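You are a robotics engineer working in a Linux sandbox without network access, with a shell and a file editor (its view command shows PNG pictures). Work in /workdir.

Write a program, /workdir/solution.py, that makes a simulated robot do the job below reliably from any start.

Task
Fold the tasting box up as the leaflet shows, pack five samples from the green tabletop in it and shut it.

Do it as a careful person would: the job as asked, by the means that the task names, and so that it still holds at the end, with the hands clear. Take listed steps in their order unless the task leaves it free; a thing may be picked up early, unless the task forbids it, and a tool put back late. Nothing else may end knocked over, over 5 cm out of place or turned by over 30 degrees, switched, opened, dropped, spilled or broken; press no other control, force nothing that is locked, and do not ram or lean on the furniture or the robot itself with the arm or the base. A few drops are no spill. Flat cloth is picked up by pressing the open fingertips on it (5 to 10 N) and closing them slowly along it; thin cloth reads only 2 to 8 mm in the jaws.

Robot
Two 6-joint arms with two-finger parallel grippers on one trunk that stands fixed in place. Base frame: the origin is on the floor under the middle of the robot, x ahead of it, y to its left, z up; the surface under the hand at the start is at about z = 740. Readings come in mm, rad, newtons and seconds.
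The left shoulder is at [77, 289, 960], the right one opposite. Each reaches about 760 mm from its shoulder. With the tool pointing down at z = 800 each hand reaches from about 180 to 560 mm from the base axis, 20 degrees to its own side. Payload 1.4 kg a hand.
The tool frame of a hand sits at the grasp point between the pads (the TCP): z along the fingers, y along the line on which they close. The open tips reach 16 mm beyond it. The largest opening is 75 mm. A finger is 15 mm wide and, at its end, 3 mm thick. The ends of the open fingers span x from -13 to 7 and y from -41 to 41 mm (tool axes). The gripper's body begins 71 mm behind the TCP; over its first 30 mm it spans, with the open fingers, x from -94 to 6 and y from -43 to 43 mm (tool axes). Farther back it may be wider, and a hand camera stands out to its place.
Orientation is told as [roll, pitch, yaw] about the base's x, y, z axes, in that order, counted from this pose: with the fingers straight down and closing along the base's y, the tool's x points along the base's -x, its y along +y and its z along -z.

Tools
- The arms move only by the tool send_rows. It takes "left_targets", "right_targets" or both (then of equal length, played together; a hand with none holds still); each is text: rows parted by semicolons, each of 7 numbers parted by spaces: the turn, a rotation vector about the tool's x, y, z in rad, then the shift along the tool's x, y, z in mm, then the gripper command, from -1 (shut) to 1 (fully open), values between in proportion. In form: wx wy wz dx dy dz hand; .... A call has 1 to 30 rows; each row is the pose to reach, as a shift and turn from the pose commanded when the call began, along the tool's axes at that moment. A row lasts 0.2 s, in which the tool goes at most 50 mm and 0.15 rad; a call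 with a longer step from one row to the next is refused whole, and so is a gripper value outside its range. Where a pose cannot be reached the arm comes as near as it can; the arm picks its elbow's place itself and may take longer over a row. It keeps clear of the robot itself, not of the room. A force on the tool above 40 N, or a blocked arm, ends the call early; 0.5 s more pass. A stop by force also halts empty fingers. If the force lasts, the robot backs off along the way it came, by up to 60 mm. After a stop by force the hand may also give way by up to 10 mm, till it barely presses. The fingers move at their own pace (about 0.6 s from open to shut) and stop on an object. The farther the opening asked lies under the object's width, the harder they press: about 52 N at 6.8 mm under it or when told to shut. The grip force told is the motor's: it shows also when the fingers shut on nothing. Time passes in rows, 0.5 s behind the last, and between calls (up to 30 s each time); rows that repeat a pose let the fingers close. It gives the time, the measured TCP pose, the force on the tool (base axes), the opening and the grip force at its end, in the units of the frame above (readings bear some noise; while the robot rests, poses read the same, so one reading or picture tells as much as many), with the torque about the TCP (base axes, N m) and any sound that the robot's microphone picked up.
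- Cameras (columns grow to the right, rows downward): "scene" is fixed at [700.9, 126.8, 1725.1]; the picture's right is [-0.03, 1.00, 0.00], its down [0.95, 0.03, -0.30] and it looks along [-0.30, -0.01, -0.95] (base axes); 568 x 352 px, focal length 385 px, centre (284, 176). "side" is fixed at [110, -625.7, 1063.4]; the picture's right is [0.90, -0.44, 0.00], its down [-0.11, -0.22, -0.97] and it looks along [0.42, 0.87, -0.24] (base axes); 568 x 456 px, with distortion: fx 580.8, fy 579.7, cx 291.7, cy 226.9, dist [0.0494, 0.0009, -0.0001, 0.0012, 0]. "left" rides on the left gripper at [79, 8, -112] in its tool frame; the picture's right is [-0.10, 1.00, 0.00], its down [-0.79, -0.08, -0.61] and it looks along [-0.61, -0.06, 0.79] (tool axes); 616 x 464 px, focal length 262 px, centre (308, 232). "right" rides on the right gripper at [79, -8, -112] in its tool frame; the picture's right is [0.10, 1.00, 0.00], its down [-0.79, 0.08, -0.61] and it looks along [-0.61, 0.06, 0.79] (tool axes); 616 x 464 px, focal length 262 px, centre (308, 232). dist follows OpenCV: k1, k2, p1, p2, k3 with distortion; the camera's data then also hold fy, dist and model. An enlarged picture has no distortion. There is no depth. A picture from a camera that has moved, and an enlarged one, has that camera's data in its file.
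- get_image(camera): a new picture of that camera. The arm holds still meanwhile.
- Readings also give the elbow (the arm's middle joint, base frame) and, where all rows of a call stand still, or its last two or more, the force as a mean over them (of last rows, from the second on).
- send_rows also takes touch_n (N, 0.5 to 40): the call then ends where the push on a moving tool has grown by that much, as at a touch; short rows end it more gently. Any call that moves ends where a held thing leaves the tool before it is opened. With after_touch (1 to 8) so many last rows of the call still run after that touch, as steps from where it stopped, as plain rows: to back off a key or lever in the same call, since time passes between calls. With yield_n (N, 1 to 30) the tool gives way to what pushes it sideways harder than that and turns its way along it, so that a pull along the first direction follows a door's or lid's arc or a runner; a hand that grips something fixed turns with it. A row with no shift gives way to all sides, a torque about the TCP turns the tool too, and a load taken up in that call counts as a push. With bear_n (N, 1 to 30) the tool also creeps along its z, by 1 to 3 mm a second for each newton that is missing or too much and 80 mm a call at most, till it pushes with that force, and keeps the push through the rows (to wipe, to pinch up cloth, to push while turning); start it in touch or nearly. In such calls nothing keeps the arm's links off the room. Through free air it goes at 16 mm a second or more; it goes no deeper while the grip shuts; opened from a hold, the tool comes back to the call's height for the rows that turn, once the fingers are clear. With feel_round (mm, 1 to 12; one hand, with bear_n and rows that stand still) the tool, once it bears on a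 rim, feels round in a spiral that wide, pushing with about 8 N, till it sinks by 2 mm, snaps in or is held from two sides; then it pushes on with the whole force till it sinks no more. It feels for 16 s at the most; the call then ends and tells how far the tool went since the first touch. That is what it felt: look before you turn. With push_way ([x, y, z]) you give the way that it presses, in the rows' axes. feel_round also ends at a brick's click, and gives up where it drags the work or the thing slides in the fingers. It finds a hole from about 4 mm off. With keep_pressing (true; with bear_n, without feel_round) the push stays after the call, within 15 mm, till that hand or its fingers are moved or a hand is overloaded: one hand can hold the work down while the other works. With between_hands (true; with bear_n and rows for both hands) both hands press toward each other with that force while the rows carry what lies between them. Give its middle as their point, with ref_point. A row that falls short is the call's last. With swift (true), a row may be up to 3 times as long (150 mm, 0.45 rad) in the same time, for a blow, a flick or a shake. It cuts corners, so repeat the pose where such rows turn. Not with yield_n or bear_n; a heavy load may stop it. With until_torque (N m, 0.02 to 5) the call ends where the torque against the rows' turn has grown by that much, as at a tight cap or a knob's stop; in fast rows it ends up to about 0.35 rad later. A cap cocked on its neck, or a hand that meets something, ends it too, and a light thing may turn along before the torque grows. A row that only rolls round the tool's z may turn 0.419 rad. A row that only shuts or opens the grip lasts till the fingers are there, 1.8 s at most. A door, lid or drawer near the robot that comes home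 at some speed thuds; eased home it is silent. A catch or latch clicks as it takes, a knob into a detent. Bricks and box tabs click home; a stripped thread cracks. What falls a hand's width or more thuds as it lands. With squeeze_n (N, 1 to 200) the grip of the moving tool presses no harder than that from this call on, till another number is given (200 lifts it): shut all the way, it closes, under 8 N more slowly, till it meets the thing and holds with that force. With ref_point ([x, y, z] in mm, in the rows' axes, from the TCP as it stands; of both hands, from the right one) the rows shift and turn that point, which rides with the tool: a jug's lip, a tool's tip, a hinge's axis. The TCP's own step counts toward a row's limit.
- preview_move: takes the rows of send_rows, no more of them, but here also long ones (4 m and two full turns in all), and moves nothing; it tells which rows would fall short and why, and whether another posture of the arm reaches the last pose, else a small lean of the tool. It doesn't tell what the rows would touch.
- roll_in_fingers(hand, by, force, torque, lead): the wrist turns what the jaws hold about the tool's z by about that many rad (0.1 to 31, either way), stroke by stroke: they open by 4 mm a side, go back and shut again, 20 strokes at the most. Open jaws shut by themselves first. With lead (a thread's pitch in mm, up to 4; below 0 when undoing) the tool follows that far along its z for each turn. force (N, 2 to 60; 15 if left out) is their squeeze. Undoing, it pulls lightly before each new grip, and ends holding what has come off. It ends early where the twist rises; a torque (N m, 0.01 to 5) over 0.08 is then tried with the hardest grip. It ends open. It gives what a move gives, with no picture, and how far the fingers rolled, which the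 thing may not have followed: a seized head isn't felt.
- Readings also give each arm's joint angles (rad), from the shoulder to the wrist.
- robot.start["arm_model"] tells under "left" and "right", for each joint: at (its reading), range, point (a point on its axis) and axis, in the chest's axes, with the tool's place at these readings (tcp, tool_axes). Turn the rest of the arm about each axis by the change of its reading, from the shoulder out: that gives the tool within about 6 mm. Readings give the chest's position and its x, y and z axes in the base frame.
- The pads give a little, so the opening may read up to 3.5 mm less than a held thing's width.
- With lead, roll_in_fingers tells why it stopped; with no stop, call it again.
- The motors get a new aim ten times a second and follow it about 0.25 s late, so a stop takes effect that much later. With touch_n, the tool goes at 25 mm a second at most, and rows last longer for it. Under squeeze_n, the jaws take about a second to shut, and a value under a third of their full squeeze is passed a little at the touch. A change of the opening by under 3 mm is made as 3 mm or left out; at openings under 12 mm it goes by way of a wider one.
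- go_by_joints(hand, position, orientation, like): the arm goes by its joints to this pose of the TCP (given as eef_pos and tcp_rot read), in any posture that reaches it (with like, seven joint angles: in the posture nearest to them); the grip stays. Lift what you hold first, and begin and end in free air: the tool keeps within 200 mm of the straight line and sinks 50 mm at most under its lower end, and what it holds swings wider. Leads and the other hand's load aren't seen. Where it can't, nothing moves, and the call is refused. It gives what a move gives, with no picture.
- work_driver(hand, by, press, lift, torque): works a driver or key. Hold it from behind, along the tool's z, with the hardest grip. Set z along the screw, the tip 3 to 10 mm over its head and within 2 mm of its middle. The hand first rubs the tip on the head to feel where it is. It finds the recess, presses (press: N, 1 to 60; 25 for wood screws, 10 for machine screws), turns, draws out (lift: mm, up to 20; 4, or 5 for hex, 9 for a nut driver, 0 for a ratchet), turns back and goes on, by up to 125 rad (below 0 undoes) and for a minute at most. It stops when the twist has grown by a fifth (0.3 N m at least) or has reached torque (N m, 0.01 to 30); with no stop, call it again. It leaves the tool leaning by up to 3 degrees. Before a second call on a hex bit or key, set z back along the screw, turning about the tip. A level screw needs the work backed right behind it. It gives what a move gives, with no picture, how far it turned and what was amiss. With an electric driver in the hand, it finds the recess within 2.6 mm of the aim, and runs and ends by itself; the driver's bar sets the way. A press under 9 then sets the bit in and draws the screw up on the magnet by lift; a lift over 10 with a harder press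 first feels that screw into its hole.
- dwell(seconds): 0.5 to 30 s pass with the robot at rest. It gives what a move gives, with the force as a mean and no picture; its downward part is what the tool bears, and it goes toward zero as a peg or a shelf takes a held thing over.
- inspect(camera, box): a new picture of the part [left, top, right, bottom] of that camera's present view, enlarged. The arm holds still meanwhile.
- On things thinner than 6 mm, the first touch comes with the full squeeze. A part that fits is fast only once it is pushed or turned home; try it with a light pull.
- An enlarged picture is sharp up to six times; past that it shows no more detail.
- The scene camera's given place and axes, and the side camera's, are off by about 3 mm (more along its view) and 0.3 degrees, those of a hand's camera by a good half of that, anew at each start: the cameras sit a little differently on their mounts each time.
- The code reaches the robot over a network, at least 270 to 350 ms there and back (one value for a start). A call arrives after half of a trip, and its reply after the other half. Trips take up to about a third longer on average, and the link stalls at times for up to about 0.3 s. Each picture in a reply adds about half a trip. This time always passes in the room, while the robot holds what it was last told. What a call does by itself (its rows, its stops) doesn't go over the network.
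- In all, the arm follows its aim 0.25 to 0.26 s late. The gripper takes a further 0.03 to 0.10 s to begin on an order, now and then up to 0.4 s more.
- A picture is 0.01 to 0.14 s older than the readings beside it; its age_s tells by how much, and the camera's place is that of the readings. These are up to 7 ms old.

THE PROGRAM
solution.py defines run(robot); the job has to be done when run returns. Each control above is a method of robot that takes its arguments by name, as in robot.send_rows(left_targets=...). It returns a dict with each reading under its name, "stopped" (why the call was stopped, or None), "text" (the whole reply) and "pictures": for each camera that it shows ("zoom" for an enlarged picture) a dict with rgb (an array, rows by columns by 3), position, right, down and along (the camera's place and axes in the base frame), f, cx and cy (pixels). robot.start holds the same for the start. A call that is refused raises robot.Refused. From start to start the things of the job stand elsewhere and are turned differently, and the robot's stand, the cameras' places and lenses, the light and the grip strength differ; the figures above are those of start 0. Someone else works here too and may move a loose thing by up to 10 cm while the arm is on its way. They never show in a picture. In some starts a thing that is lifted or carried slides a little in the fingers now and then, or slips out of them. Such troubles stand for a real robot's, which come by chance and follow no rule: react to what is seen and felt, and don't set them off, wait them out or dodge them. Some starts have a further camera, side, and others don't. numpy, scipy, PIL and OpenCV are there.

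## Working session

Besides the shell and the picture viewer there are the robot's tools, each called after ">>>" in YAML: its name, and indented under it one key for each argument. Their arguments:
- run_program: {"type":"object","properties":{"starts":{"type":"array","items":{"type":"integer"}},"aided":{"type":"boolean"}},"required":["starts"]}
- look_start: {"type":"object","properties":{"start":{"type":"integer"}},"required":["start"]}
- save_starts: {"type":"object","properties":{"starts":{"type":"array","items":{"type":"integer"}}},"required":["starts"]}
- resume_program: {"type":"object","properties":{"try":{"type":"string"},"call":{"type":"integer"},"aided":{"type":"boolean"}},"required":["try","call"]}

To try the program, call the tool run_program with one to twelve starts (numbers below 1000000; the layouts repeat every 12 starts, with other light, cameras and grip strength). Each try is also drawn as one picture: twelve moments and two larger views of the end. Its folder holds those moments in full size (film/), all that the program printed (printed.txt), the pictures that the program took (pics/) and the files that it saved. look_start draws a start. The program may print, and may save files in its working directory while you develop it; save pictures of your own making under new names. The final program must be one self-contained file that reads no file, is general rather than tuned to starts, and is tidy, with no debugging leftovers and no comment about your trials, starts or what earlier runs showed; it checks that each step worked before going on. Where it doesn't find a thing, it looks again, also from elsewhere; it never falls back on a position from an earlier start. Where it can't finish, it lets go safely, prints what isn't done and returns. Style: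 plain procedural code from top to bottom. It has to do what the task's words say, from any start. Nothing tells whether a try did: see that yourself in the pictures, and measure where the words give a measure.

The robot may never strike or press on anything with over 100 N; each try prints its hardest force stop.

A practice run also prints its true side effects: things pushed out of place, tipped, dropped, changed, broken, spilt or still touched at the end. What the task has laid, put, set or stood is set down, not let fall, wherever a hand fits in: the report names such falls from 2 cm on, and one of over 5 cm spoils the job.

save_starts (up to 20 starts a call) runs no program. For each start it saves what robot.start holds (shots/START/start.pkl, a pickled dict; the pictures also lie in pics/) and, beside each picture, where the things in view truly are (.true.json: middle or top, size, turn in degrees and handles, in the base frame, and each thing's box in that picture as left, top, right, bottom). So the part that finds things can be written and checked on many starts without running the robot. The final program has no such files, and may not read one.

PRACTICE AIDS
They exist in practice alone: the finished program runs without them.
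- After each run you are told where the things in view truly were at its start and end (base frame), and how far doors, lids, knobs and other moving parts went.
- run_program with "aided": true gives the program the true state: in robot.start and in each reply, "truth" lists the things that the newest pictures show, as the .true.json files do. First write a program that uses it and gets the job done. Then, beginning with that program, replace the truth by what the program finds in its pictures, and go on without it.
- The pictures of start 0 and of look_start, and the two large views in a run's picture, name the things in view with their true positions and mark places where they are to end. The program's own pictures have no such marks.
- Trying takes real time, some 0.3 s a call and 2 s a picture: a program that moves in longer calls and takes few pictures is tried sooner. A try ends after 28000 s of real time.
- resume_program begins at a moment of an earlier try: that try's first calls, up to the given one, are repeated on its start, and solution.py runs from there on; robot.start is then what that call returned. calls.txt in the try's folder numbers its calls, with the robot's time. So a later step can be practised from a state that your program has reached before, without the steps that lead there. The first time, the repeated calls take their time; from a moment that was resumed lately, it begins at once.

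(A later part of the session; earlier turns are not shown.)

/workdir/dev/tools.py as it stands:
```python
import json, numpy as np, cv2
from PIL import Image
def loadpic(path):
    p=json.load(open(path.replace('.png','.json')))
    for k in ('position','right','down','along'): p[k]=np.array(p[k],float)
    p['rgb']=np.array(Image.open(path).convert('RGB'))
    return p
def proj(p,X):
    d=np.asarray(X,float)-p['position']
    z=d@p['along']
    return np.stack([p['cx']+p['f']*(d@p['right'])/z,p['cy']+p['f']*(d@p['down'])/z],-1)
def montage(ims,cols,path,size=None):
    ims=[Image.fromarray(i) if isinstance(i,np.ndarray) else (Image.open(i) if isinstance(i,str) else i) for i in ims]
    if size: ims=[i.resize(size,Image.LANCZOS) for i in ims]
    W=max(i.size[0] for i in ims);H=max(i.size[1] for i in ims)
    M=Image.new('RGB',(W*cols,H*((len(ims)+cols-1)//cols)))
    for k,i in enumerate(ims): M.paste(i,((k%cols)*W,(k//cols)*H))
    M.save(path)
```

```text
packing the samples: the right hand cannot reach there; looking again
packing the samples: the right hand cannot reach there; looking again
packing the samples: the right hand cannot reach there; looking again
packing the samples: the right hand cannot reach there; looking again
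packing the samples: the right hand cannot reach there; looking again
packing the samples: the right hand cannot reach there; looking again
packing the samples: the right hand cannot reach there; looking again
packing the samples: the right hand cannot reach there; looking again
packing the samples: the right hand cannot reach there; looking again
packing the samples: the right hand cannot reach there; looking again
packing the samples: the right hand cannot reach there; looking again
packing the samples: the right hand cannot reach there; looking again
STUCK in pack_samples packing the samples rs#67 tei#174 ff#219 rbw#242 fwaf#267 ps#305

start 35: the program ran to its end; ended at 1610 s after 719 calls; force stops 0; side effects: none; picture: runs/062_start35/film.png
truly, at the start (base frame, mm): tasting box middle [405.0, 178.0, 741.0], turned 19.0 degrees; sample middle [314.0, -92.0, 751.0], turned -101.0 degrees; tasting box inside top [404.0, 179.0, 743.0], turned 19.0 degrees; sample middle [377.0, -121.0, 751.0], turned -103.0 degrees; sample middle [547.0, -116.0, 751.0], turned -121.0 degrees; sample middle [440.0, -89.0, 751.0], turned -99.0 degrees; sample middle [239.0, -81.0, 751.0], turned -101.0 degrees; salver middle [350.0, -298.0, 750.0], turned -90.0 degrees; tasting box left side middle [289.0, 138.0, 741.0], turned to -0.0 degrees (shut 90.0, open 0.0); tasting box left back ear middle [256.0, 234.0, 741.0], turned to 0.0 degrees (shut 90.0, open 0.0); tasting box left front ear middle [323.0, 41.0, 741.0], turned to -0.0 degrees (shut 90.0, open 0.0); tasting box back wall middle [371.0, 274.0, 741.0], turned to 0.0 degrees (shut 90.0, open 0.0); tasting box front wall middle [438.0, 81.0, 741.0], turned to -0.0 degrees (shut 90.0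, open 0.0); tasting box inner wall middle [457.0, 27.0, 741.0], turned to 0.0 degrees (shut 90.0, open 0.0); tasting box wall top middle [448.0, 54.0, 741.0], turned to 0.0 degrees (shut 90.0, open 0.0); tasting box left lid wing middle [233.0, 333.0, 741.0], turned to 0.0 degrees (shut 90.0, open 0.0)
truly, at the end (base frame, mm): tasting box middle [421.0, 86.0, 741.0], turned -1.0 degrees; sample middle [486.0, 84.0, 754.0], turned -92.0 degrees; tasting box inside top [421.0, 87.0, 743.0], turned -1.0 degrees; sample middle [443.0, 127.0, 754.0], turned 115.0 degrees; sample middle [465.0, 93.0, 776.0], turned -89.0 degrees; sample middle [398.0, 88.0, 755.0], turned -84.0 degrees; sample middle [398.0, 99.0, 779.0], turned -94.0 degrees; tasting box wall top middle [420.0, 12.0, 793.0], turned to 80.6 degrees (shut 90.0, open 0.0); tasting box left side middle [324.0, 88.0, 767.0], turned to 89.7 degrees (shut 90.0, open 0.0); tasting box left front ear middle [352.0, 14.0, 767.0], turned to 89.6 degrees (shut 90.0, open 0.0); tasting box inner wall middle [420.0, 16.0, 769.0], turned to 98.5 degrees (shut 90.0, open 0.0); tasting box front wall middle [419.0, 9.0, 767.0], turned to 89.5 degrees (shut 90.0, open 0.0); tasting box left back ear middle [354.0, 161.0, 767.0], turned to 87.9 degrees (shut 90.0, open 0.0); tasting box right front ear middle [487.0, 11.0, 768.0], turned to 89.6 degrees (shut 90.0, open 0.0); tasting box left lid wing middle [332.0, 256.0, 830.0], turned to 87.7 degrees (shut 90.0, open 0.0); tasting box back wall middle [423.0, 183.0, 756.0], turned to 35.8 degrees (shut 90.0, open 0.0)
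truly, parts that move: tasting box left side turns from 90 (shut) to 0 (open) degrees: -0 at the start, -0 to 129.8 on the way, 89.7 at the end; tasting box left back ear turns from 90 (shut) to 0 (open) degrees: 0 at the start, -2.1 to 148.2 on the way, 87.9 at the end; tasting box left front ear turns from 90 (shut) to 0 (open) degrees: -0 at the start, -0.5 to 147.5 on the way, 89.6 at the end; tasting box back wall turns from 90 (shut) to 0 (open) degrees: 0 at the start, -1.2 to 42.3 on the way, 35.8 at the end; tasting box front wall turns from 90 (shut) to 0 (open) degrees: -0 at the start, -2.4 to 90.5 on the way, 89.5 at the end; tasting box inner wall turns from 90 (shut) to 0 (open) degrees: 0 at the start, 0 to 109.7 on the way, 98.5 at the end; tasting box wall top turns from 90 (shut) to 0 (open) degrees: 0 at the start, -0.1 to 98.5 on the way, 80.6 at the end; tasting box left lid wing turns from 90 (shut) to 0 (open) degrees: 0 at the start, 0 to 147.6 on the way, 87.7 at the end
STAGED 2 A sample was missed or has slipped; looking again
packing the samples: the right hand cannot reach there; looking again
packing the samples: the right hand cannot reach there; looking again
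packing the samples: the right hand cannot reach there; looking again
packing the samples: the right hand cannot reach there; looking again
packing the samples: the right hand cannot reach there; looking again
packing the samples: the right hand cannot reach there; looking again
packing the samples: the right hand cannot reach there; looking again
packing the samples: the right hand cannot reach there; looking again
packing the samples: the right hand cannot reach there; looking again
packing the samples: the right hand cannot reach there; looking again
packing the samples: the right hand cannot reach there; looking again
packing the samples: the right hand cannot reach there; looking again
packing the samples: there is no free way for a sample; looking again
packing the samples: the right hand cannot reach there; looking again
packing the samples: the right hand cannot reach there; looking again
packing the samples: the right hand cannot reach there; looking again
packing the samples: the right hand cannot reach there; looking again
packing the samples: there is no free way for a sample; looking again
packing the samples: the right hand cannot reach there; looking again
STUCK in pack_samples packing the samples rs#67 tei#166 ff#212 rbw#234 fwaf#257 ps#295

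start 36: the program ran to its end; ended at 1060 s after 414 calls; force stops 0; side effects: tb sample5 was dropped, not set down; sample was let fall 5 cm into its place; picture: runs/062_start36/film.png
truly, at the start (base frame, mm): tasting box middle [419.0, 137.0, 741.0], turned 5.0 degrees; sample middle [547.0, -97.0, 751.0], turned -93.0 degrees; tasting box inside top [418.0, 139.0, 743.0], turned 5.0 degrees; sample middle [363.0, -113.0, 751.0], turned -84.0 degrees; sample middle [502.0, -109.0, 751.0], turned -87.0 degrees; sample middle [447.0, -107.0, 751.0], turned -86.0 degrees; sample middle [621.0, -152.0, 751.0], turned -75.0 degrees; tasting box left side middle [297.0, 127.0, 741.0], turned to -0.0 degrees (shut 90.0, open 0.0); tasting box left back ear middle [288.0, 228.0, 741.0], turned to 0.0 degrees (shut 90.0, open 0.0); tasting box left front ear middle [306.0, 24.0, 741.0], turned to -0.0 degrees (shut 90.0, open 0.0); tasting box back wall middle [410.0, 239.0, 741.0], turned to 0.0 degrees (shut 90.0, open 0.0); tasting box front wall middle [427.0, 35.0, 741.0], turned to -0.0 degrees (shut 90.0, open 0.0); tasting box wall top middle [430.0, 6.0, 741.0], turned to 0.0 degrees (shut 90.0, open 0.0); tasting box inner wall middle [432.0, -22.0, 741.0], turned to 0.0 degrees (shut 90.0, open 0.0); tasting box left lid wing middle [291.0, 329.0, 741.0], turned to 0.0 degrees (shut 90.0, open 0.0); tasting box lid middle [402.0, 335.0, 741.0], turned to 0.0 degrees (shut 90.0, open 0.0)
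truly, at the end (base frame, mm): tasting box middle [423.0, 82.0, 741.0], turned 1.0 degrees; sample middle [491.0, 82.0, 754.0], turned -87.0 degrees; tasting box inside top [423.0, 84.0, 743.0], turned 1.0 degrees; sample middle [463.0, 85.0, 754.0], turned -81.0 degrees; sample middle [435.0, 87.0, 754.0], turned -82.0 degrees; sample middle [399.0, 83.0, 754.0], turned -89.0 degrees; sample middle [353.0, 81.0, 754.0], turned -88.0 degrees; tasting box right front ear middle [492.0, 10.0, 768.0], turned to 89.6 degrees (shut 90.0, open 0.0); tasting box right side middle [520.0, 84.0, 767.0], turned to 88.7 degrees (shut 90.0, open 0.0); tasting box wall top middle [424.0, 9.0, 793.0], turned to 80.1 degrees (shut 90.0, open 0.0); tasting box front wall middle [424.0, 6.0, 767.0], turned to 89.5 degrees (shut 90.0, open 0.0); tasting box inner wall middle [424.0, 13.0, 769.0], turned to 99.0 degrees (shut 90.0, open 0.0); tasting box lid flap middle [418.0, 312.0, 882.0], turned to 52.5 degrees (shut 90.0, open 0.0); tasting box left lid wing middle [327.0, 244.0, 834.0], turned to 88.3 degrees (shut 90.0, open 0.0); tasting box right back ear middle [490.0, 160.0, 768.0], turned to 84.6 degrees (shut 90.0, open 0.0); tasting box left front ear middle [357.0, 8.0, 767.0], turned to 89.6 degrees (shut 90.0, open 0.0)
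truly, parts that move: tasting box left side turns from 90 (shut) to 0 (open) degrees: -0 at the start, -0 to 134.5 on the way, 89.5 at the end; tasting box left back ear turns from 90 (shut) to 0 (open) degrees: 0 at the start, -1.4 to 148.3 on the way, 88 at the end; tasting box left front ear turns from 90 (shut) to 0 (open) degrees: -0 at the start, -0.9 to 146.6 on the way, 89.6 at the end; tasting box back wall turns from 90 (shut) to 0 (open) degrees: 0 at the start, -1.3 to 42.1 on the way, 38.6 at the end; tasting box front wall turns from 90 (shut) to 0 (open) degrees: -0 at the start, -1.6 to 90.6 on the way, 89.5 at the end; tasting box wall top turns from 90 (shut) to 0 (open) degrees: 0 at the start, -0.1 to 98.5 on the way, 80.1 at the end; tasting box inner wall turns from 90 (shut) to 0 (open) degrees: 0 at the start, 0 to 110 on the way, 99 at the end; tasting box left lid wing turns from 90 (shut) to 0 (open) degrees: 0 at the start, 0 to 148.5 on the way, 88.3 at the end
raising the sides: stopped in row 6 (left hand): the held thing left the tool; the commanded pose is now the measured one; looking again
STAGED 1 A sample was missed or has slipped; looking again
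packing the samples: the sample is not where it was; looking again
STAGED 4 A sample was missed or has slipped; looking again
packing the samples: the right hand cannot reach there; looking again
packing the samples: the right hand cannot reach there; looking again
packing the samples: the right hand cannot reach there; looking again
packing the samples: the right hand cannot reach there; looking again
packing the samples: the right hand cannot reach there; looking again
packing the samples: the right hand cannot reach there; looking again
packing the samples: the right hand cannot reach there; looking again
packing the samples: the right hand cannot reach there; looking again
packing the samples: the right hand cannot reach there; looking again
packing the samples: the right hand cannot reach there; looking again
packing the samples: the right hand cannot reach there; looking again
packing the samples: the right hand cannot reach there; looking again
packing the samples: the right hand cannot reach there; looking again
packing the samples: the right hand cannot reach there; looking again
packing the samples: the right hand cannot reach there; looking again
packing the samples: the right hand cannot reach there; looking again
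packing the samples: the right hand cannot reach there; looking again
STUCK in pack_samples packing the samples rs#68 tei#159 ff#199 rbw#222 fwaf#248 ps#287
```

```bash
cd /workdir; ls; wc -l dev/final/*.py; ls runs 2>/dev/null | tail -20
```

```text
__pycache__
b.sh
d12.sh
dev
f.sh
lv.sh
mm.sh
pics
rk.py
runs
shots
solution.py
st.py
start0
vb.sh
  182 dev/final/a_kin.py
   96 dev/final/b_box.py
  200 dev/final/c_vision.py
  221 dev/final/d_motion.py
  258 dev/final/e_look.py
  512 dev/final/f_fold.py
  178 dev/final/g_lid.py
  370 dev/final/h_pack.py
   46 dev/final/i_run.py
 2063 total
061_start15
061_start16
061_start18
061_start21
061_start22
061_start23
061_start24
062_start25
062_start26
062_start27
062_start28
062_start29
062_start30
062_start31
062_start32
062_start33
062_start34
062_start35
062_start36
closing_ok.py
```

```bash
cd /workdir; cat dev/final/c_vision.py
```

```text
# ---------------------------------------------------------------- pictures

def ramp(x, low, high):
    return np.clip((x - low) / (high - low), 0, 1)


def log_colours(rgb):
    rgb = cv2.GaussianBlur(rgb.astype(np.float32), (0, 0), 0.8) + 4
    return np.log(rgb[..., :2] / rgb[..., 1:]), rgb.max(2)


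def colour_cast(rgb):
    """The colour that this camera gives to grey: the point from which green, card and wood fan out."""
    colours, brightness = log_colours(rgb)
    counts = np.histogram2d(*colours[brightness > 50].T, bins=200, range=[(-1, 1)] * 2)[0]
    a, b = np.meshgrid(*[np.linspace(-0.6, 0.6, 121)] * 2, indexing='ij')
    hue, depth = np.degrees(np.arctan2(b, a)), np.hypot(a, b)
    fan = np.exp(-((a - 0.03) ** 2 + (b - 0.03) ** 2) / 0.003) - 0.5 * ((hue > 145) | (hue < 5)) * ramp(depth, 0.03, 0.1)
    for way, low, high in ((122, 0.12, 0.35), (59, 0.22, 0.55), (30, 0.25, 0.6)):
        fan += np.exp(-(depth * np.radians(hue - way) / 0.04) ** 2) * (depth > low) * (depth < high)
    score = cv2.filter2D(np.sqrt(counts), -1, fan, borderType=cv2.BORDER_CONSTANT)[60:140, 60:140]
    return (np.array(np.unravel_index(score.argmax(), score.shape)) - 39.5) / 100


def camera_pose(picture):
    turn = Rotation.from_matrix(np.c_[picture['right'], picture['down'], picture['along']]).as_matrix()
    return pose(turn, picture['position'])


def make_view(picture, cast):
    """A picture with its camera's pose, and how much each pixel looks like card, tabletop and wood."""
    rgb, f, centre = picture['rgb'], picture['f'], np.array([picture['cx'], picture['cy']]) - 0.5
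    if picture.get('dist') is not None:
        lens, plain = (np.array([[f, 0, centre[0]], [0, fy, centre[1]], [0, 0, 1]]) for fy in (picture['fy'], f))
        rgb = cv2.undistort(rgb, lens, np.array(picture['dist'], float), None, plain)
    colours, brightness = log_colours(rgb)
    colours -= cast.astype(np.float32)
    hue = np.degrees(np.arctan2(colours[..., 1], colours[..., 0]))
    depth = np.linalg.norm(colours, axis=2)

    def like(a, b, c, d, least):
        return ramp(hue, a, b) * ramp(hue, d, c) * ramp(depth, least, 2 * least) * ramp(brightness, 22, 45)

    return SimpleNamespace(camera=camera_pose(picture), f=f, centre=centre, colours=colours, clear=np.ones_like(depth),
                           card=like(40, 48, 82, 94, 0.08), green=like(86, 98, 150, 170, 0.045),
                           wood=like(8, 16, 36, 44, 0.1))


def project(view, points):
    """Pixels of points in the base frame; those behind the camera fall far outside the picture."""
    p = apply(inv(view.camera), points)
    return np.where(p[..., 2:] > 5, view.centre + view.f * p[..., :2] / np.maximum(p[..., 2:], 5), -9999.0)


def on_plane(view, pixels, z):
    """The points at this height over the table that these pixels show."""
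    rays = np.c_[(pixels - view.centre) / view.f, np.ones(len(pixels))] @ view.camera[:3, :3].T
    return view.camera[:3, 3] + rays * (TABLE + z - view.camera[2, 3]) / np.minimum(rays[:, 2:], -1e-3)


def blank_out(view, parts, margin):
    """Takes the pixels that these convex parts cover out of the view."""
    mask = np.zeros(view.card.shape, np.uint8)
    for part in parts:
        pixels = project(view, part)
        if pixels.min() > -9000:
            cv2.fillConvexPoly(mask, cv2.convexHull(np.clip(pixels, -9000, 9000).astype(np.int32)), 1)
    clear = ndimage.distance_transform_edt(mask == 0) > margin if mask.any() else 1
    for image in (view.card, view.green, view.wood, view.clear):
        image *= clear


def values(image, pixels):
    return ndimage.map_coordinates(image, [pixels[..., 1], pixels[..., 0]], order=1)


def silhouette(view, shape, thing, scale=2):
    mask = np.zeros([int(scale * n) for n in view.card.shape], np.uint8)
    frames = shape.frames(thing)
    for part, outline in shape.layers:
        p = apply(inv(view.camera) @ frames[shape.names[part]], outline)
        if p[:, 2].min() < 10:
            cut = []
            for a, b in zip(p, np.roll(p, -1, 0)):
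                cut += [a] * bool(a[2] >= 10)
                if (a[2] >= 10) != (b[2] >= 10):
                    cut.append(a + (b - a) * (10 - a[2]) / (b[2] - a[2]))
            p = np.array(cut)
        if len(p):
            pixels = (view.centre + view.f * p[:, :2] / p[:, 2:] + 0.5) * scale - 0.5
            cv2.fillPoly(mask, [np.round(pixels * 8).astype(np.int32)], 1, shift=3)
    return mask


def outline_points(view, shape, thing):
    """The shape's rim points that lie on its outline in this view, their pixels and their outward directions."""
    rim = shape.rim
    pixels = project(view, placed(shape, thing, rim))
    along = project(view, placed(shape, thing, rim[:, :4] + np.c_[0 * rim[:, 0], rim[:, 4:]])) - pixels
    length = np.linalg.norm(along, axis=1)
    normals = along[:, ::-1] * (1, -1) / np.maximum(length, 1e-6)[:, None]
    probes = pixels[:, None] + np.array([-4, -1.5, 1.5, 3, 5, -3, -5])[:, None] * normals[:, None]
    covered = values(silhouette(view, shape, thing), (probes + 0.5) * 2 - 0.5) > 0
    plus = covered[:, :2].all(1) & ~covered[:, 2:5].any(1)
    minus = covered[:, 2:4].all(1) & ~covered[:, [1, 5, 6]].any(1)
    in_picture = ((pixels > 6) & (pixels < np.array(view.card.shape[::-1]) - 7)).all(1)
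    keep = (plus | minus) & in_picture & (length > 0.1)
    return rim[keep], pixels[keep], (normals * np.where(plus, 1, -1)[:, None])[keep]


def find_edges(view, shape, thing, reach):
    """For points of the outline: where the thing meets the ground, within `reach` pixels across the outline."""
    rim, pixels, normals = outline_points(view, shape, thing)
    offsets = np.arange(-reach - 4, reach + 4.1, 0.5)
    lines = pixels[:, None] + offsets[:, None] * normals[:, None]
    within = ndimage.uniform_filter1d(values(shape.is_thing(view), lines), 5, axis=1)[:, 2:-14]
    beyond = ndimage.uniform_filter1d(values(shape.is_ground(view), lines), 5, axis=1)[:, 14:-2]
    score = within * beyond * (1 - 0.3 * np.abs(offsets[8:-8]) / reach)
    score = ndimage.gaussian_filter1d(score, 2, axis=1)
    best, rows = score.argmax(1), np.arange(len(rim))[:, None]
    window = lines[rows, best[:, None] + np.arange(17)]
    colours = np.stack([values(view.colours[..., k], window) for k in (0, 1)], -1)
    inner, outer = colours[:, :3].mean(1, keepdims=True), colours[:, -3:].mean(1, keepdims=True)
    share = np.clip(((colours - outer) * (inner - outer)).sum(2) / (((inner - outer) ** 2).sum(2) + 1e-6), 0, 1)
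    edge = offsets[best + 8] + (share.sum(1) - 8.5) / 2
    found = score.max(1, initial=0) > 0.35
    return rim[found], normals[found], (pixels + edge[:, None] * normals)[found]


def refine(views, shape, thing, spread, reaches=(16, 10, 6, 4, 3)):
    """Fits the entries of `thing` named in `spread` (how far each may be off) to its outline. Also their covariance."""
    names, thing = list(spread), dict(thing)
    prior, weights = np.array([thing.get(name, 0.0) for name in names]), 1 / np.array(list(spread.values())) ** 2
    x = prior.copy()
    for reach in reaches:
        edges = [find_edges(view, shape, thing, reach) for view in views]

        def misses(x):
            guess = {**thing, **dict(zip(names, x))}
            return np.concatenate([((project(view, placed(shape, guess, rim)) - goals) * normals).sum(1)
                                   for view, (rim, normals, goals) in zip(views, edges)])

        miss = misses(x)
        J = np.array([(misses(x + 0.01 * step) - miss) / 0.01 for step in np.eye(len(x))]).T
        change = np.zeros(len(x))
        for scale in np.geomspace(reach, max(0.7, reach / 5), 6):
            w = 0.25 / (1 + ((miss + J @ change) / scale) ** 2) ** 2
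            information = J.T @ (w[:, None] * J) + np.diag(weights)
            change = -np.linalg.solve(information, J.T @ (w * miss) + weights * (x - prior))
        x = x + change
        thing.update(zip(names, x.tolist()))
    return thing, np.linalg.inv(information)


def agreement(views, shape, thing):
    """How many points of the outline the pictures bear out, and how many they contradict."""
    good = bad = 0
    for view in views:
        rim, pixels, normals = outline_points(view, shape, thing)
        own, ground = shape.is_thing(view), shape.is_ground(view)
        across = normals * np.clip(3.5 * view.f / apply(inv(view.camera), placed(shape, thing, rim))[:, 2:], 3.5, 8)
        within, beyond = pixels - across, pixels + across
        good += ((values(own, within) > 0.5) & (values(ground, beyond) > 0.5)).sum()
        bad += np.maximum(values(ground, within) > 0.5, 0.4 * (values(view.card, beyond) > 0.5) * (shape is BOX)).sum()
    return int(good), int(bad)


def search(views, shape, thing, mm, degrees):
    """The place within that distance and turn at which the thing covers most of its colour and least of the ground."""
    evidence = [ndimage.uniform_filter(shape.is_thing(view) - 1.5 * shape.is_ground(view), 5) for view in views]
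    thing = dict(thing)
    while True:
        count = int(np.clip(mm / 12, 4, 20))
        grid = np.stack(np.meshgrid(*[np.linspace(-mm, mm, 2 * count + 1)] * 2, [0]), -1).reshape(-1, 3)
        best = []
        for yaw in thing['yaw'] + np.linspace(-degrees, degrees, 2 * int(np.clip(degrees / 6, 3, 30)) + 1):
            points = placed(shape, {**thing, 'yaw': yaw}, shape.inside)[None] + grid[:, None]
            score = sum(values(e, project(view, points)).sum(1) for view, e in zip(views, evidence))
            score -= np.linalg.norm(grid, axis=1) / 50 + abs(yaw - thing['yaw']) / 20
            best.append((score.max(), yaw, *grid[score.argmax()]))
        _, thing['yaw'], dx, dy, _ = max(best)
        thing['x'] += dx
        thing['y'] += dy
        if mm < 25:
            return thing
        mm, degrees = 20, 6


def scan(views, box, name):
    """The angle of this crease (for the front wall, of its three creases) at which the box fits the pictures best."""
    evidence = [cv2.resize(view.card - view.green - view.wood, None, fx=0.5, fy=0.5, interpolation=cv2.INTER_AREA)
                for view in views]

    def score(angles):
        masks = [silhouette(view, BOX, {**box, **angles}, 0.5) for view in views]
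        covered = sum((e[:len(m), :m.shape[1]] * m).sum() for e, m in zip(evidence, masks))
        return covered - abs(angles[name] - box.get(name, 0)) / 2

    shapes = [shape for shape in FRONT_SHAPES if (shape['inner'] > 30) == (box['inner'] > 30)]
    return max(shapes if name == 'front' else [{name: angle} for angle in range(0, 101, 5)], key=score)
```

```bash
cd /workdir; cat dev/final/e_look.py; cat dev/fin.py
```

```text
# ---------------------------------------------------------------- looking

def limb(a, b, radius):
    ball = np.vstack([np.eye(3), -np.eye(3), block(*[(-0.58, 0.58)] * 3)]) * radius
    return np.vstack([a + ball, b + ball])


def robot_parts(hand, own_camera=False):
    """The convex parts of this hand and arm where they are now."""
    parts = [apply(here(hand), part) for part in hand_parts(opening(hand))]
    if own_camera:
        return parts[:-1]
    joints = chain(hand, joints_now(hand)[0])[1]
    return parts + [limb(a, b, 48) for a, b in zip(joints[1:4], joints[2:5])]


def take(camera, around=None):
    """A view from that camera without the robot in it, enlarged around these points if any are given."""
    for hand, arm in S.arm.items():
        wait(hand, 2 * bool(arm.rows))
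    play()
    if around is None:
        S.reply = {**S.reply, **S.robot.get_image(camera=camera)}
        picture = S.reply['pictures'][camera]
    else:
        size, pixels = np.array(S.lens[camera].size), project(S.lens[camera], around)
        half = size / 2 * np.clip((np.ptp(pixels, axis=0) / size).max(), 1 / 5, 1)
        middle = np.clip((pixels.min(0) + pixels.max(0)) / 2, half, size - half)
        part = [int(x) for x in (*(middle - half), *(middle + half))]
        S.reply = {**S.reply, **S.robot.inspect(camera=camera, box=part)}
        picture = S.reply['pictures']['zoom']
    view = make_view(picture, S.lens[camera].cast)
    view.camera = hand_camera(camera, *joints_now(camera)) if camera in SIGN else S.lens[camera].camera
    blank_out(view, [part for hand in SIGN for part in robot_parts(hand, hand == camera)], 7)
    return view


def note_lenses(pictures):
    S.lens = {}
    for camera in ('scene', L, R):
        picture = pictures[camera]
        S.lens[camera] = SimpleNamespace(cast=colour_cast(picture['rgb']), camera=camera_pose(picture), f=picture['f'],
                                         centre=np.array([picture['cx'], picture['cy']]), size=picture['rgb'].shape[1::-1])


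def hand_camera(hand, q, drag=0, errors=None):
    e = S.arm[hand].errors if errors is None else errors
    return true_tool(hand, q, drag, e) @ S.arm[hand].mount @ from_vector(np.r_[e[24:27] / 1000, e[27:30]])


def surroundings(shape, thing, margin):
    points = placed(shape, thing, shape.rim[::4])
    return np.vstack([points + offset for offset in margin * np.array([X, Y, -X, -Y])])


def borne_out(views, shape, thing, least):
    good, bad = agreement(views, shape, thing)
    return good >= least and bad < 0.22 * good


def find_blank():
    """The flat blank's place, as the scene camera shows it. Its size there puts the camera's height right."""
    for out in (0, 70, -40):
        for hand in SIGN:
            park(hand, out=out)
        S.overview = take('scene')
        for degrees in (45, 180):
            box = search([S.overview], BOX, dict(dict.fromkeys(CREASES, 0.0), x=430, y=90, yaw=0, tip=0), 260, degrees)
            box = refine([S.overview], BOX, box, dict(x=20, y=20, z=15, yaw=6), (8, 5, 3, 3))[0]
            if borne_out([S.overview], BOX, box, 120):
                view = take('scene', surroundings(BOX, box, 25))
                box = refine([view], BOX, box, dict(x=8, y=8, z=15, yaw=2), (8, 4, 3))[0]
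                S.overview.camera = S.lens['scene'].camera = shift(0, 0, -box.pop('z')) @ view.camera
                return box
    raise Stuck('the blank was not found')


def look(*hands, unsure=()):
    """Finds the box anew, by the scene camera and these hands' cameras; the creases in `unsure` may have any angle."""
    views = [take(hand) for hand in hands]
    for attempt in range(3):
        if attempt == 2:
            let_go()
            for hand in SIGN:
                park(hand)
            views = []
        views.append(take('scene', surroundings(BOX, S.box, 130 if attempt else 30)))
        box = search(views, BOX, S.box, 130 * attempt, 40 * attempt) if attempt else S.box
        free = [name for name in CREASES + ['tip'] if (box[name] > 1 or name in S.doubt) and name not in S.locked]
        spread = dict(dict.fromkeys(free, 4), x=12, y=12, yaw=5)
        box = refine(views, BOX, box, spread, (16, 10, 6))[0]
        for name in unsure:
            angles = scan(views, box, name)
            box.update(angles)
            spread.update(dict.fromkeys(angles, 8))
        box = refine(views, BOX, box, spread, (8, 5, 3))[0]
        if borne_out(views, BOX, box, 60):
            moved, S.box = distance(box, S.box), box
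            return moved
    raise Stuck('the box was lost from sight')


# ---------------------------------------------------------------- the table and what lies on it

MAP = np.stack(np.meshgrid(np.arange(150, 850, 2.0), np.arange(-520, 560, 2.0), indexing='ij'), -1)


def from_above(view, image, z):
    """An image of the view as a map of the plane at this height over the table."""
    pixels = project(view, np.dstack([MAP, np.full(MAP.shape[:2], TABLE + z)])).astype(np.float32)
    return cv2.remap(image.astype(np.float32), pixels[..., 0], pixels[..., 1], cv2.INTER_LINEAR)


def large_parts(mask, width, area):
    labels = ndimage.label(ndimage.binary_opening(mask, np.ones((3, 3)), width // 4))[0]
    return (np.bincount(labels.ravel())[labels] * 4 > area) & (labels > 0)


def survey(view):
    """Notes the tabletop's outline, and the large things on it that are to be kept clear of."""
    green = large_parts(from_above(view, view.green, 0) > 0.5, 8, 6000)
    corners = cv2.boxPoints(cv2.minAreaRect(MAP[green].astype(np.float32)))
    cut = [a + (b - a) * 85 / np.linalg.norm(b - a) for k in (1, -1) for a, b in zip(corners, np.roll(corners, k, 0))]
    S.table = cv2.convexHull(np.vstack([MAP[green], cut]).astype(np.float32))
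    cells = np.argwhere(green)[:, ::-1]
    hull = cv2.convexHull(np.vstack([cells, cells + (0, 75)]).astype(np.int32))
    inside = cv2.fillConvexPoly(np.zeros(green.shape, np.uint8), hull, 1) > 0
    other = view.clear * (1 - view.green) * (ndimage.binary_dilation(silhouette(view, BOX, S.box, 1), iterations=3) == 0)
    S.covered = large_parts(inside & (from_above(view, other, 0) > 0.5), 44, 9000)
    S.fixtures = MAP[S.covered & ~ndimage.binary_erosion(S.covered)]
    ground = from_above(view, view.green + silhouette(view, BOX, S.box, 1), 6) > 0.5
    S.open_table = ndimage.binary_erosion(ndimage.binary_closing(ground, np.ones((3, 3)), 10), iterations=2) & inside


def within_table(point):
    """How far inside the tabletop's outline this point lies."""
    return cv2.pointPolygonTest(S.table, (float(point[0]), float(point[1])), True)


def over_table(u, v, box=None):
    return within_table(apply(frame_of(box or S.box), (u, v, 0)))


def spot_samples(view):
    """The samples that this view shows on the green tabletop."""
    ground = from_above(view, view.green + view.card, 14)
    other = from_above(view, view.clear, 14) - ground
    a, b = np.meshgrid(*[np.arange(-60, 61, 2.0)] * 2, indexing='ij')
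    yaws, scores = np.arange(-90, 90, 10), []
    for yaw in np.radians(yaws):
        u, v = np.abs(a * np.cos(yaw) + b * np.sin(yaw)), np.abs(b * np.cos(yaw) - a * np.sin(yaw))
        core, ring = (u < 10) & (v < 30), (u < 26) & (v < 58) & ((u > 19) | (v > 50))
        inside, around = cv2.filter2D(other, -1, core / core.sum()), cv2.filter2D(ground, -1, ring / ring.sum())
        scores.append((inside + around) * (inside > 0.55) * (around > 0.76))
    best, found = np.max(scores, 0) * ~ndimage.binary_dilation(S.covered, iterations=5), []
    while best.max() > 0:
        i, j = np.unravel_index(best.argmax(), best.shape)
        fits = [refine([view], SAMPLE, dict(x=MAP[i, j, 0], y=MAP[i, j, 1], yaw=yaws[np.argmax(scores, 0)[i, j]] + turn),
                       dict(x=10, y=10, yaw=10), (6, 4, 3))[0] for turn in (0, 180)]
        sample = max(fits, key=lambda fit: np.subtract(*agreement([view], SAMPLE, fit)))
        local = apply(inv(frame_of(sample)), np.dstack([MAP, 0 * best]))
        best[(np.abs(local[..., 0]) < 22) & (np.abs(local[..., 1]) < 60)] = best[i, j] = 0
        if within_table(MAP[i, j]) > 0 and borne_out([view], SAMPLE, sample, 10):
            found.append(sample)
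    return found


def without_box(view):
    """The view with the box taken out of it as well."""
    keep = ndimage.distance_transform_edt(silhouette(view, BOX, S.box, 1) == 0) > 6
    return SimpleNamespace(**{**vars(view), 'clear': np.where(keep, view.clear, view.green + view.card)})


def find_samples(count):
    """Looks for that many samples on the tabletop: by the scene camera and, if one is missing, by the right hand's too."""
    S.samples, views = [], []
    for spot in (None, (330, -200), (430, -120), (400, -330), (360, -40)):
        if spot:
            travel(R, tool((*spot, 230), 0, (-30, 0), frame=shift(0, 0, TABLE)), 230)
        for view in [take('scene', block((200, 760), (-380, 80), [TABLE]))] + ([take(R)] if spot else []):
            views.append(without_box(view))
            for sample in spot_samples(views[-1]):
                if all(distance(sample, other) > 20 for other in S.samples):
                    S.samples.append(sample)
        if len(S.samples) >= count:
            break
    return views


def room_around(box, height=60):
    """The least distance from the box's parts under this height to the samples and the other things on the table."""
    points = placed(BOX, box, BOX.rim[::5])
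    things = np.vstack([S.fixtures] + [placed(SAMPLE, sample, SAMPLE.rim)[:, :2] for sample in S.samples] + [(0, 0)])
    return cKDTree(things).query(points[points[:, 2] < TABLE + height, :2])[0].min()


# ---------------------------------------------------------------- calibration

def sighting_poses(hand, count):
    """Poses of unlike postures from which this hand's camera sees much of the flat blank's outline."""
    random, lens = np.random.default_rng(0), S.lens[hand]
    outline = placed(BOX, S.box, outline_points(S.overview, BOX, S.box)[0])
    poses, joints = [], []
    while len(poses) < 12 * count:
        x, y, z, yaw, lean_x, lean_y = random.uniform((220, -100, 75, -130, -45, -45), (560, 380, 200, 130, 45, 45))
        T = tool((x, y, z), yaw, (lean_x, lean_y), frame=shift(0, 0, TABLE))
        hull = apply(T, CORNERS)
        if hull[:, 0].max() > S.box['x'] + 150 or hull[:, 2].min() < TABLE + 55 or room_behind(T) < 35:
            continue
        q, margin = solve_joints(hand, T)
        pixels = project(SimpleNamespace(camera=T @ S.arm[hand].mount, f=lens.f, centre=lens.centre), outline)
        seen = ((pixels > 20) & (pixels < np.array(lens.size) * (0.97, 0.52))).all(1)
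        if margin > 0.12 and seen.mean() > 0.35 and np.hypot(x - 280, y + 480 * SIGN[hand]) > 330:
            poses.append(T)
            joints.append(q)
    apart = np.linalg.norm((np.array(joints)[:, None] - joints) * (2, 1.5, 1.5, 1, 1.5, 0.7), axis=2)
    chosen = [int(np.argmin(apart.sum(1)))]
    while len(chosen) < count:
        chosen.append(int(apart[chosen].min(0).argmax()))
    for k in range(1, count):
        chosen[k:] = sorted(chosen[k:], key=lambda i: apart[chosen[k - 1], i])
    return [poses[i] for i in chosen]


def fit_errors(hand, sightings):
    """The arm's errors that best explain where its camera was found to be; also each sighting's misfit."""
    def misfits(scaled):
        errors, rows = USUAL_ERRORS + scaled * ERROR_SPREAD, []
        for q, drag, camera, weight in sightings:
            T = inv(frame_of(S.box)) @ hand_camera(hand, q, drag, errors) @ inv(camera) @ frame_of(S.box)
            rows.append(weight @ np.r_[T[:3, 3], np.degrees(turn_vector(T))])
        return np.array(rows)

    fit = least_squares(lambda x: np.r_[np.arcsinh(misfits(x).ravel() / 2) * 2, x],
                        (S.arm[hand].errors - USUAL_ERRORS) / ERROR_SPREAD, max_nfev=6)
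    return USUAL_ERRORS + fit.x * ERROR_SPREAD, np.linalg.norm(misfits(fit.x), axis=1)


def calibrate(hand):
    """Learns the arm's errors from looks at the flat blank. Tells whether they fit together."""
    arm, sightings, misfit = S.arm[hand], [], None
    for T in sighting_poses(hand, 14):
        travel(hand, T, 75)
        wait(hand, 1)
        view = take(hand)
        q, drag = joints_now(hand)
        box = search([view], BOX, S.box, 40, 9) if len(sightings) < 4 else S.box
        box, spread = refine([view], BOX, box, dict(x=25, y=25, z=20, tilt=4, roll=4, yaw=5), (24, 16, 10, 6, 4, 3))
        if borne_out([view], BOX, box, 60):
            axes = np.eye(6)
            axes[:3, :3] = frame_of(S.box)[:3, :3].T
            spread = axes @ spread @ axes.T + np.diag([0.4, 0.4, 0.4, 0.1, 0.1, 0.1]) ** 2
            sightings.append((q, drag, frame_of(S.box) @ inv(frame_of(box)) @ view.camera,
                              np.linalg.cholesky(np.linalg.inv(spread)).T))
            arm.errors, misfit = fit_errors(hand, sightings)
            arm.aim = true_tool(hand, arm.joints)
    park(hand, 120)
    return len(sightings) >= 8 and np.median(misfit) < 4
# loads the final program's pieces into the caller's namespace, plus offline helpers
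import glob,pickle,json,sys,time
for f in sorted(glob.glob('/workdir/dev/final/[a-z]_*.py')): exec(compile(open(f).read(),f,'exec'))
exec(open('/workdir/dev/tools.py').read())
np.set_printoptions(precision=2,suppress=True,linewidth=200)
def shot(n):
    s=pickle.load(open(f'/workdir/shots/{n}/start.pkl','rb'))
    tr=[x for f in glob.glob(f'/workdir/shots/{n}/pics/*.true.json') for x in (lambda j:j if isinstance(j,list) else j.get('things',j))(json.load(open(f)))]
    b=[x for x in tr if x['name']=='tasting box'][0]
    return s,dict(x=b['centre'][0],y=b['centre'][1],yaw=b['yaw']),sorted({(*x['centre'][:2],x['yaw']) for x in tr if x['name']=='sample'})
def draw(rgb,view,shape,thing,k=1):
    I=cv2.resize(rgb,None,fx=k,fy=k,interpolation=cv2.INTER_CUBIC)
    for p in outline_points(view,shape,thing)[1]: cv2.circle(I,tuple(int(round(((c+.5)*k-.5)*8)) for c in p),6,(0,0,255),-1,cv2.LINE_AA,3)
    for p in find_edges(view,shape,thing,3)[2]: cv2.circle(I,tuple(int(round(((c+.5)*k-.5)*8)) for c in p),5,(255,0,0),-1,cv2.LINE_AA,3)
    return I
def classes(v): return (np.dstack([v.card,v.green+v.card*.8,v.wood]).clip(0,1)*255).astype(np.uint8)
def runlog(name): return pickle.load(open(glob.glob(f'/workdir/runs/{name}*/log.pkl')[0],'rb'))
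def view_of(e):
    d=e['view']; rgb=cv2.imdecode(d['png'],1); v=make_view(dict(d['pic'],rgb=rgb),d['cast']); v.camera=d['camera']
    c=np.unpackbits(d['clear'])[:v.card.size].reshape(v.card.shape)
    for im in (v.card,v.green,v.wood,v.clear): im*=c
    v.rgb=rgb; return v
def shown(v,shape=None,thing=None):
    I=v.rgb.copy(); I[cv2.morphologyEx(v.clear.astype(np.uint8),cv2.MORPH_GRADIENT,np.ones((2,2)))>0]=(255,0,255)
    return draw(I,v,shape,thing) if shape else I
```

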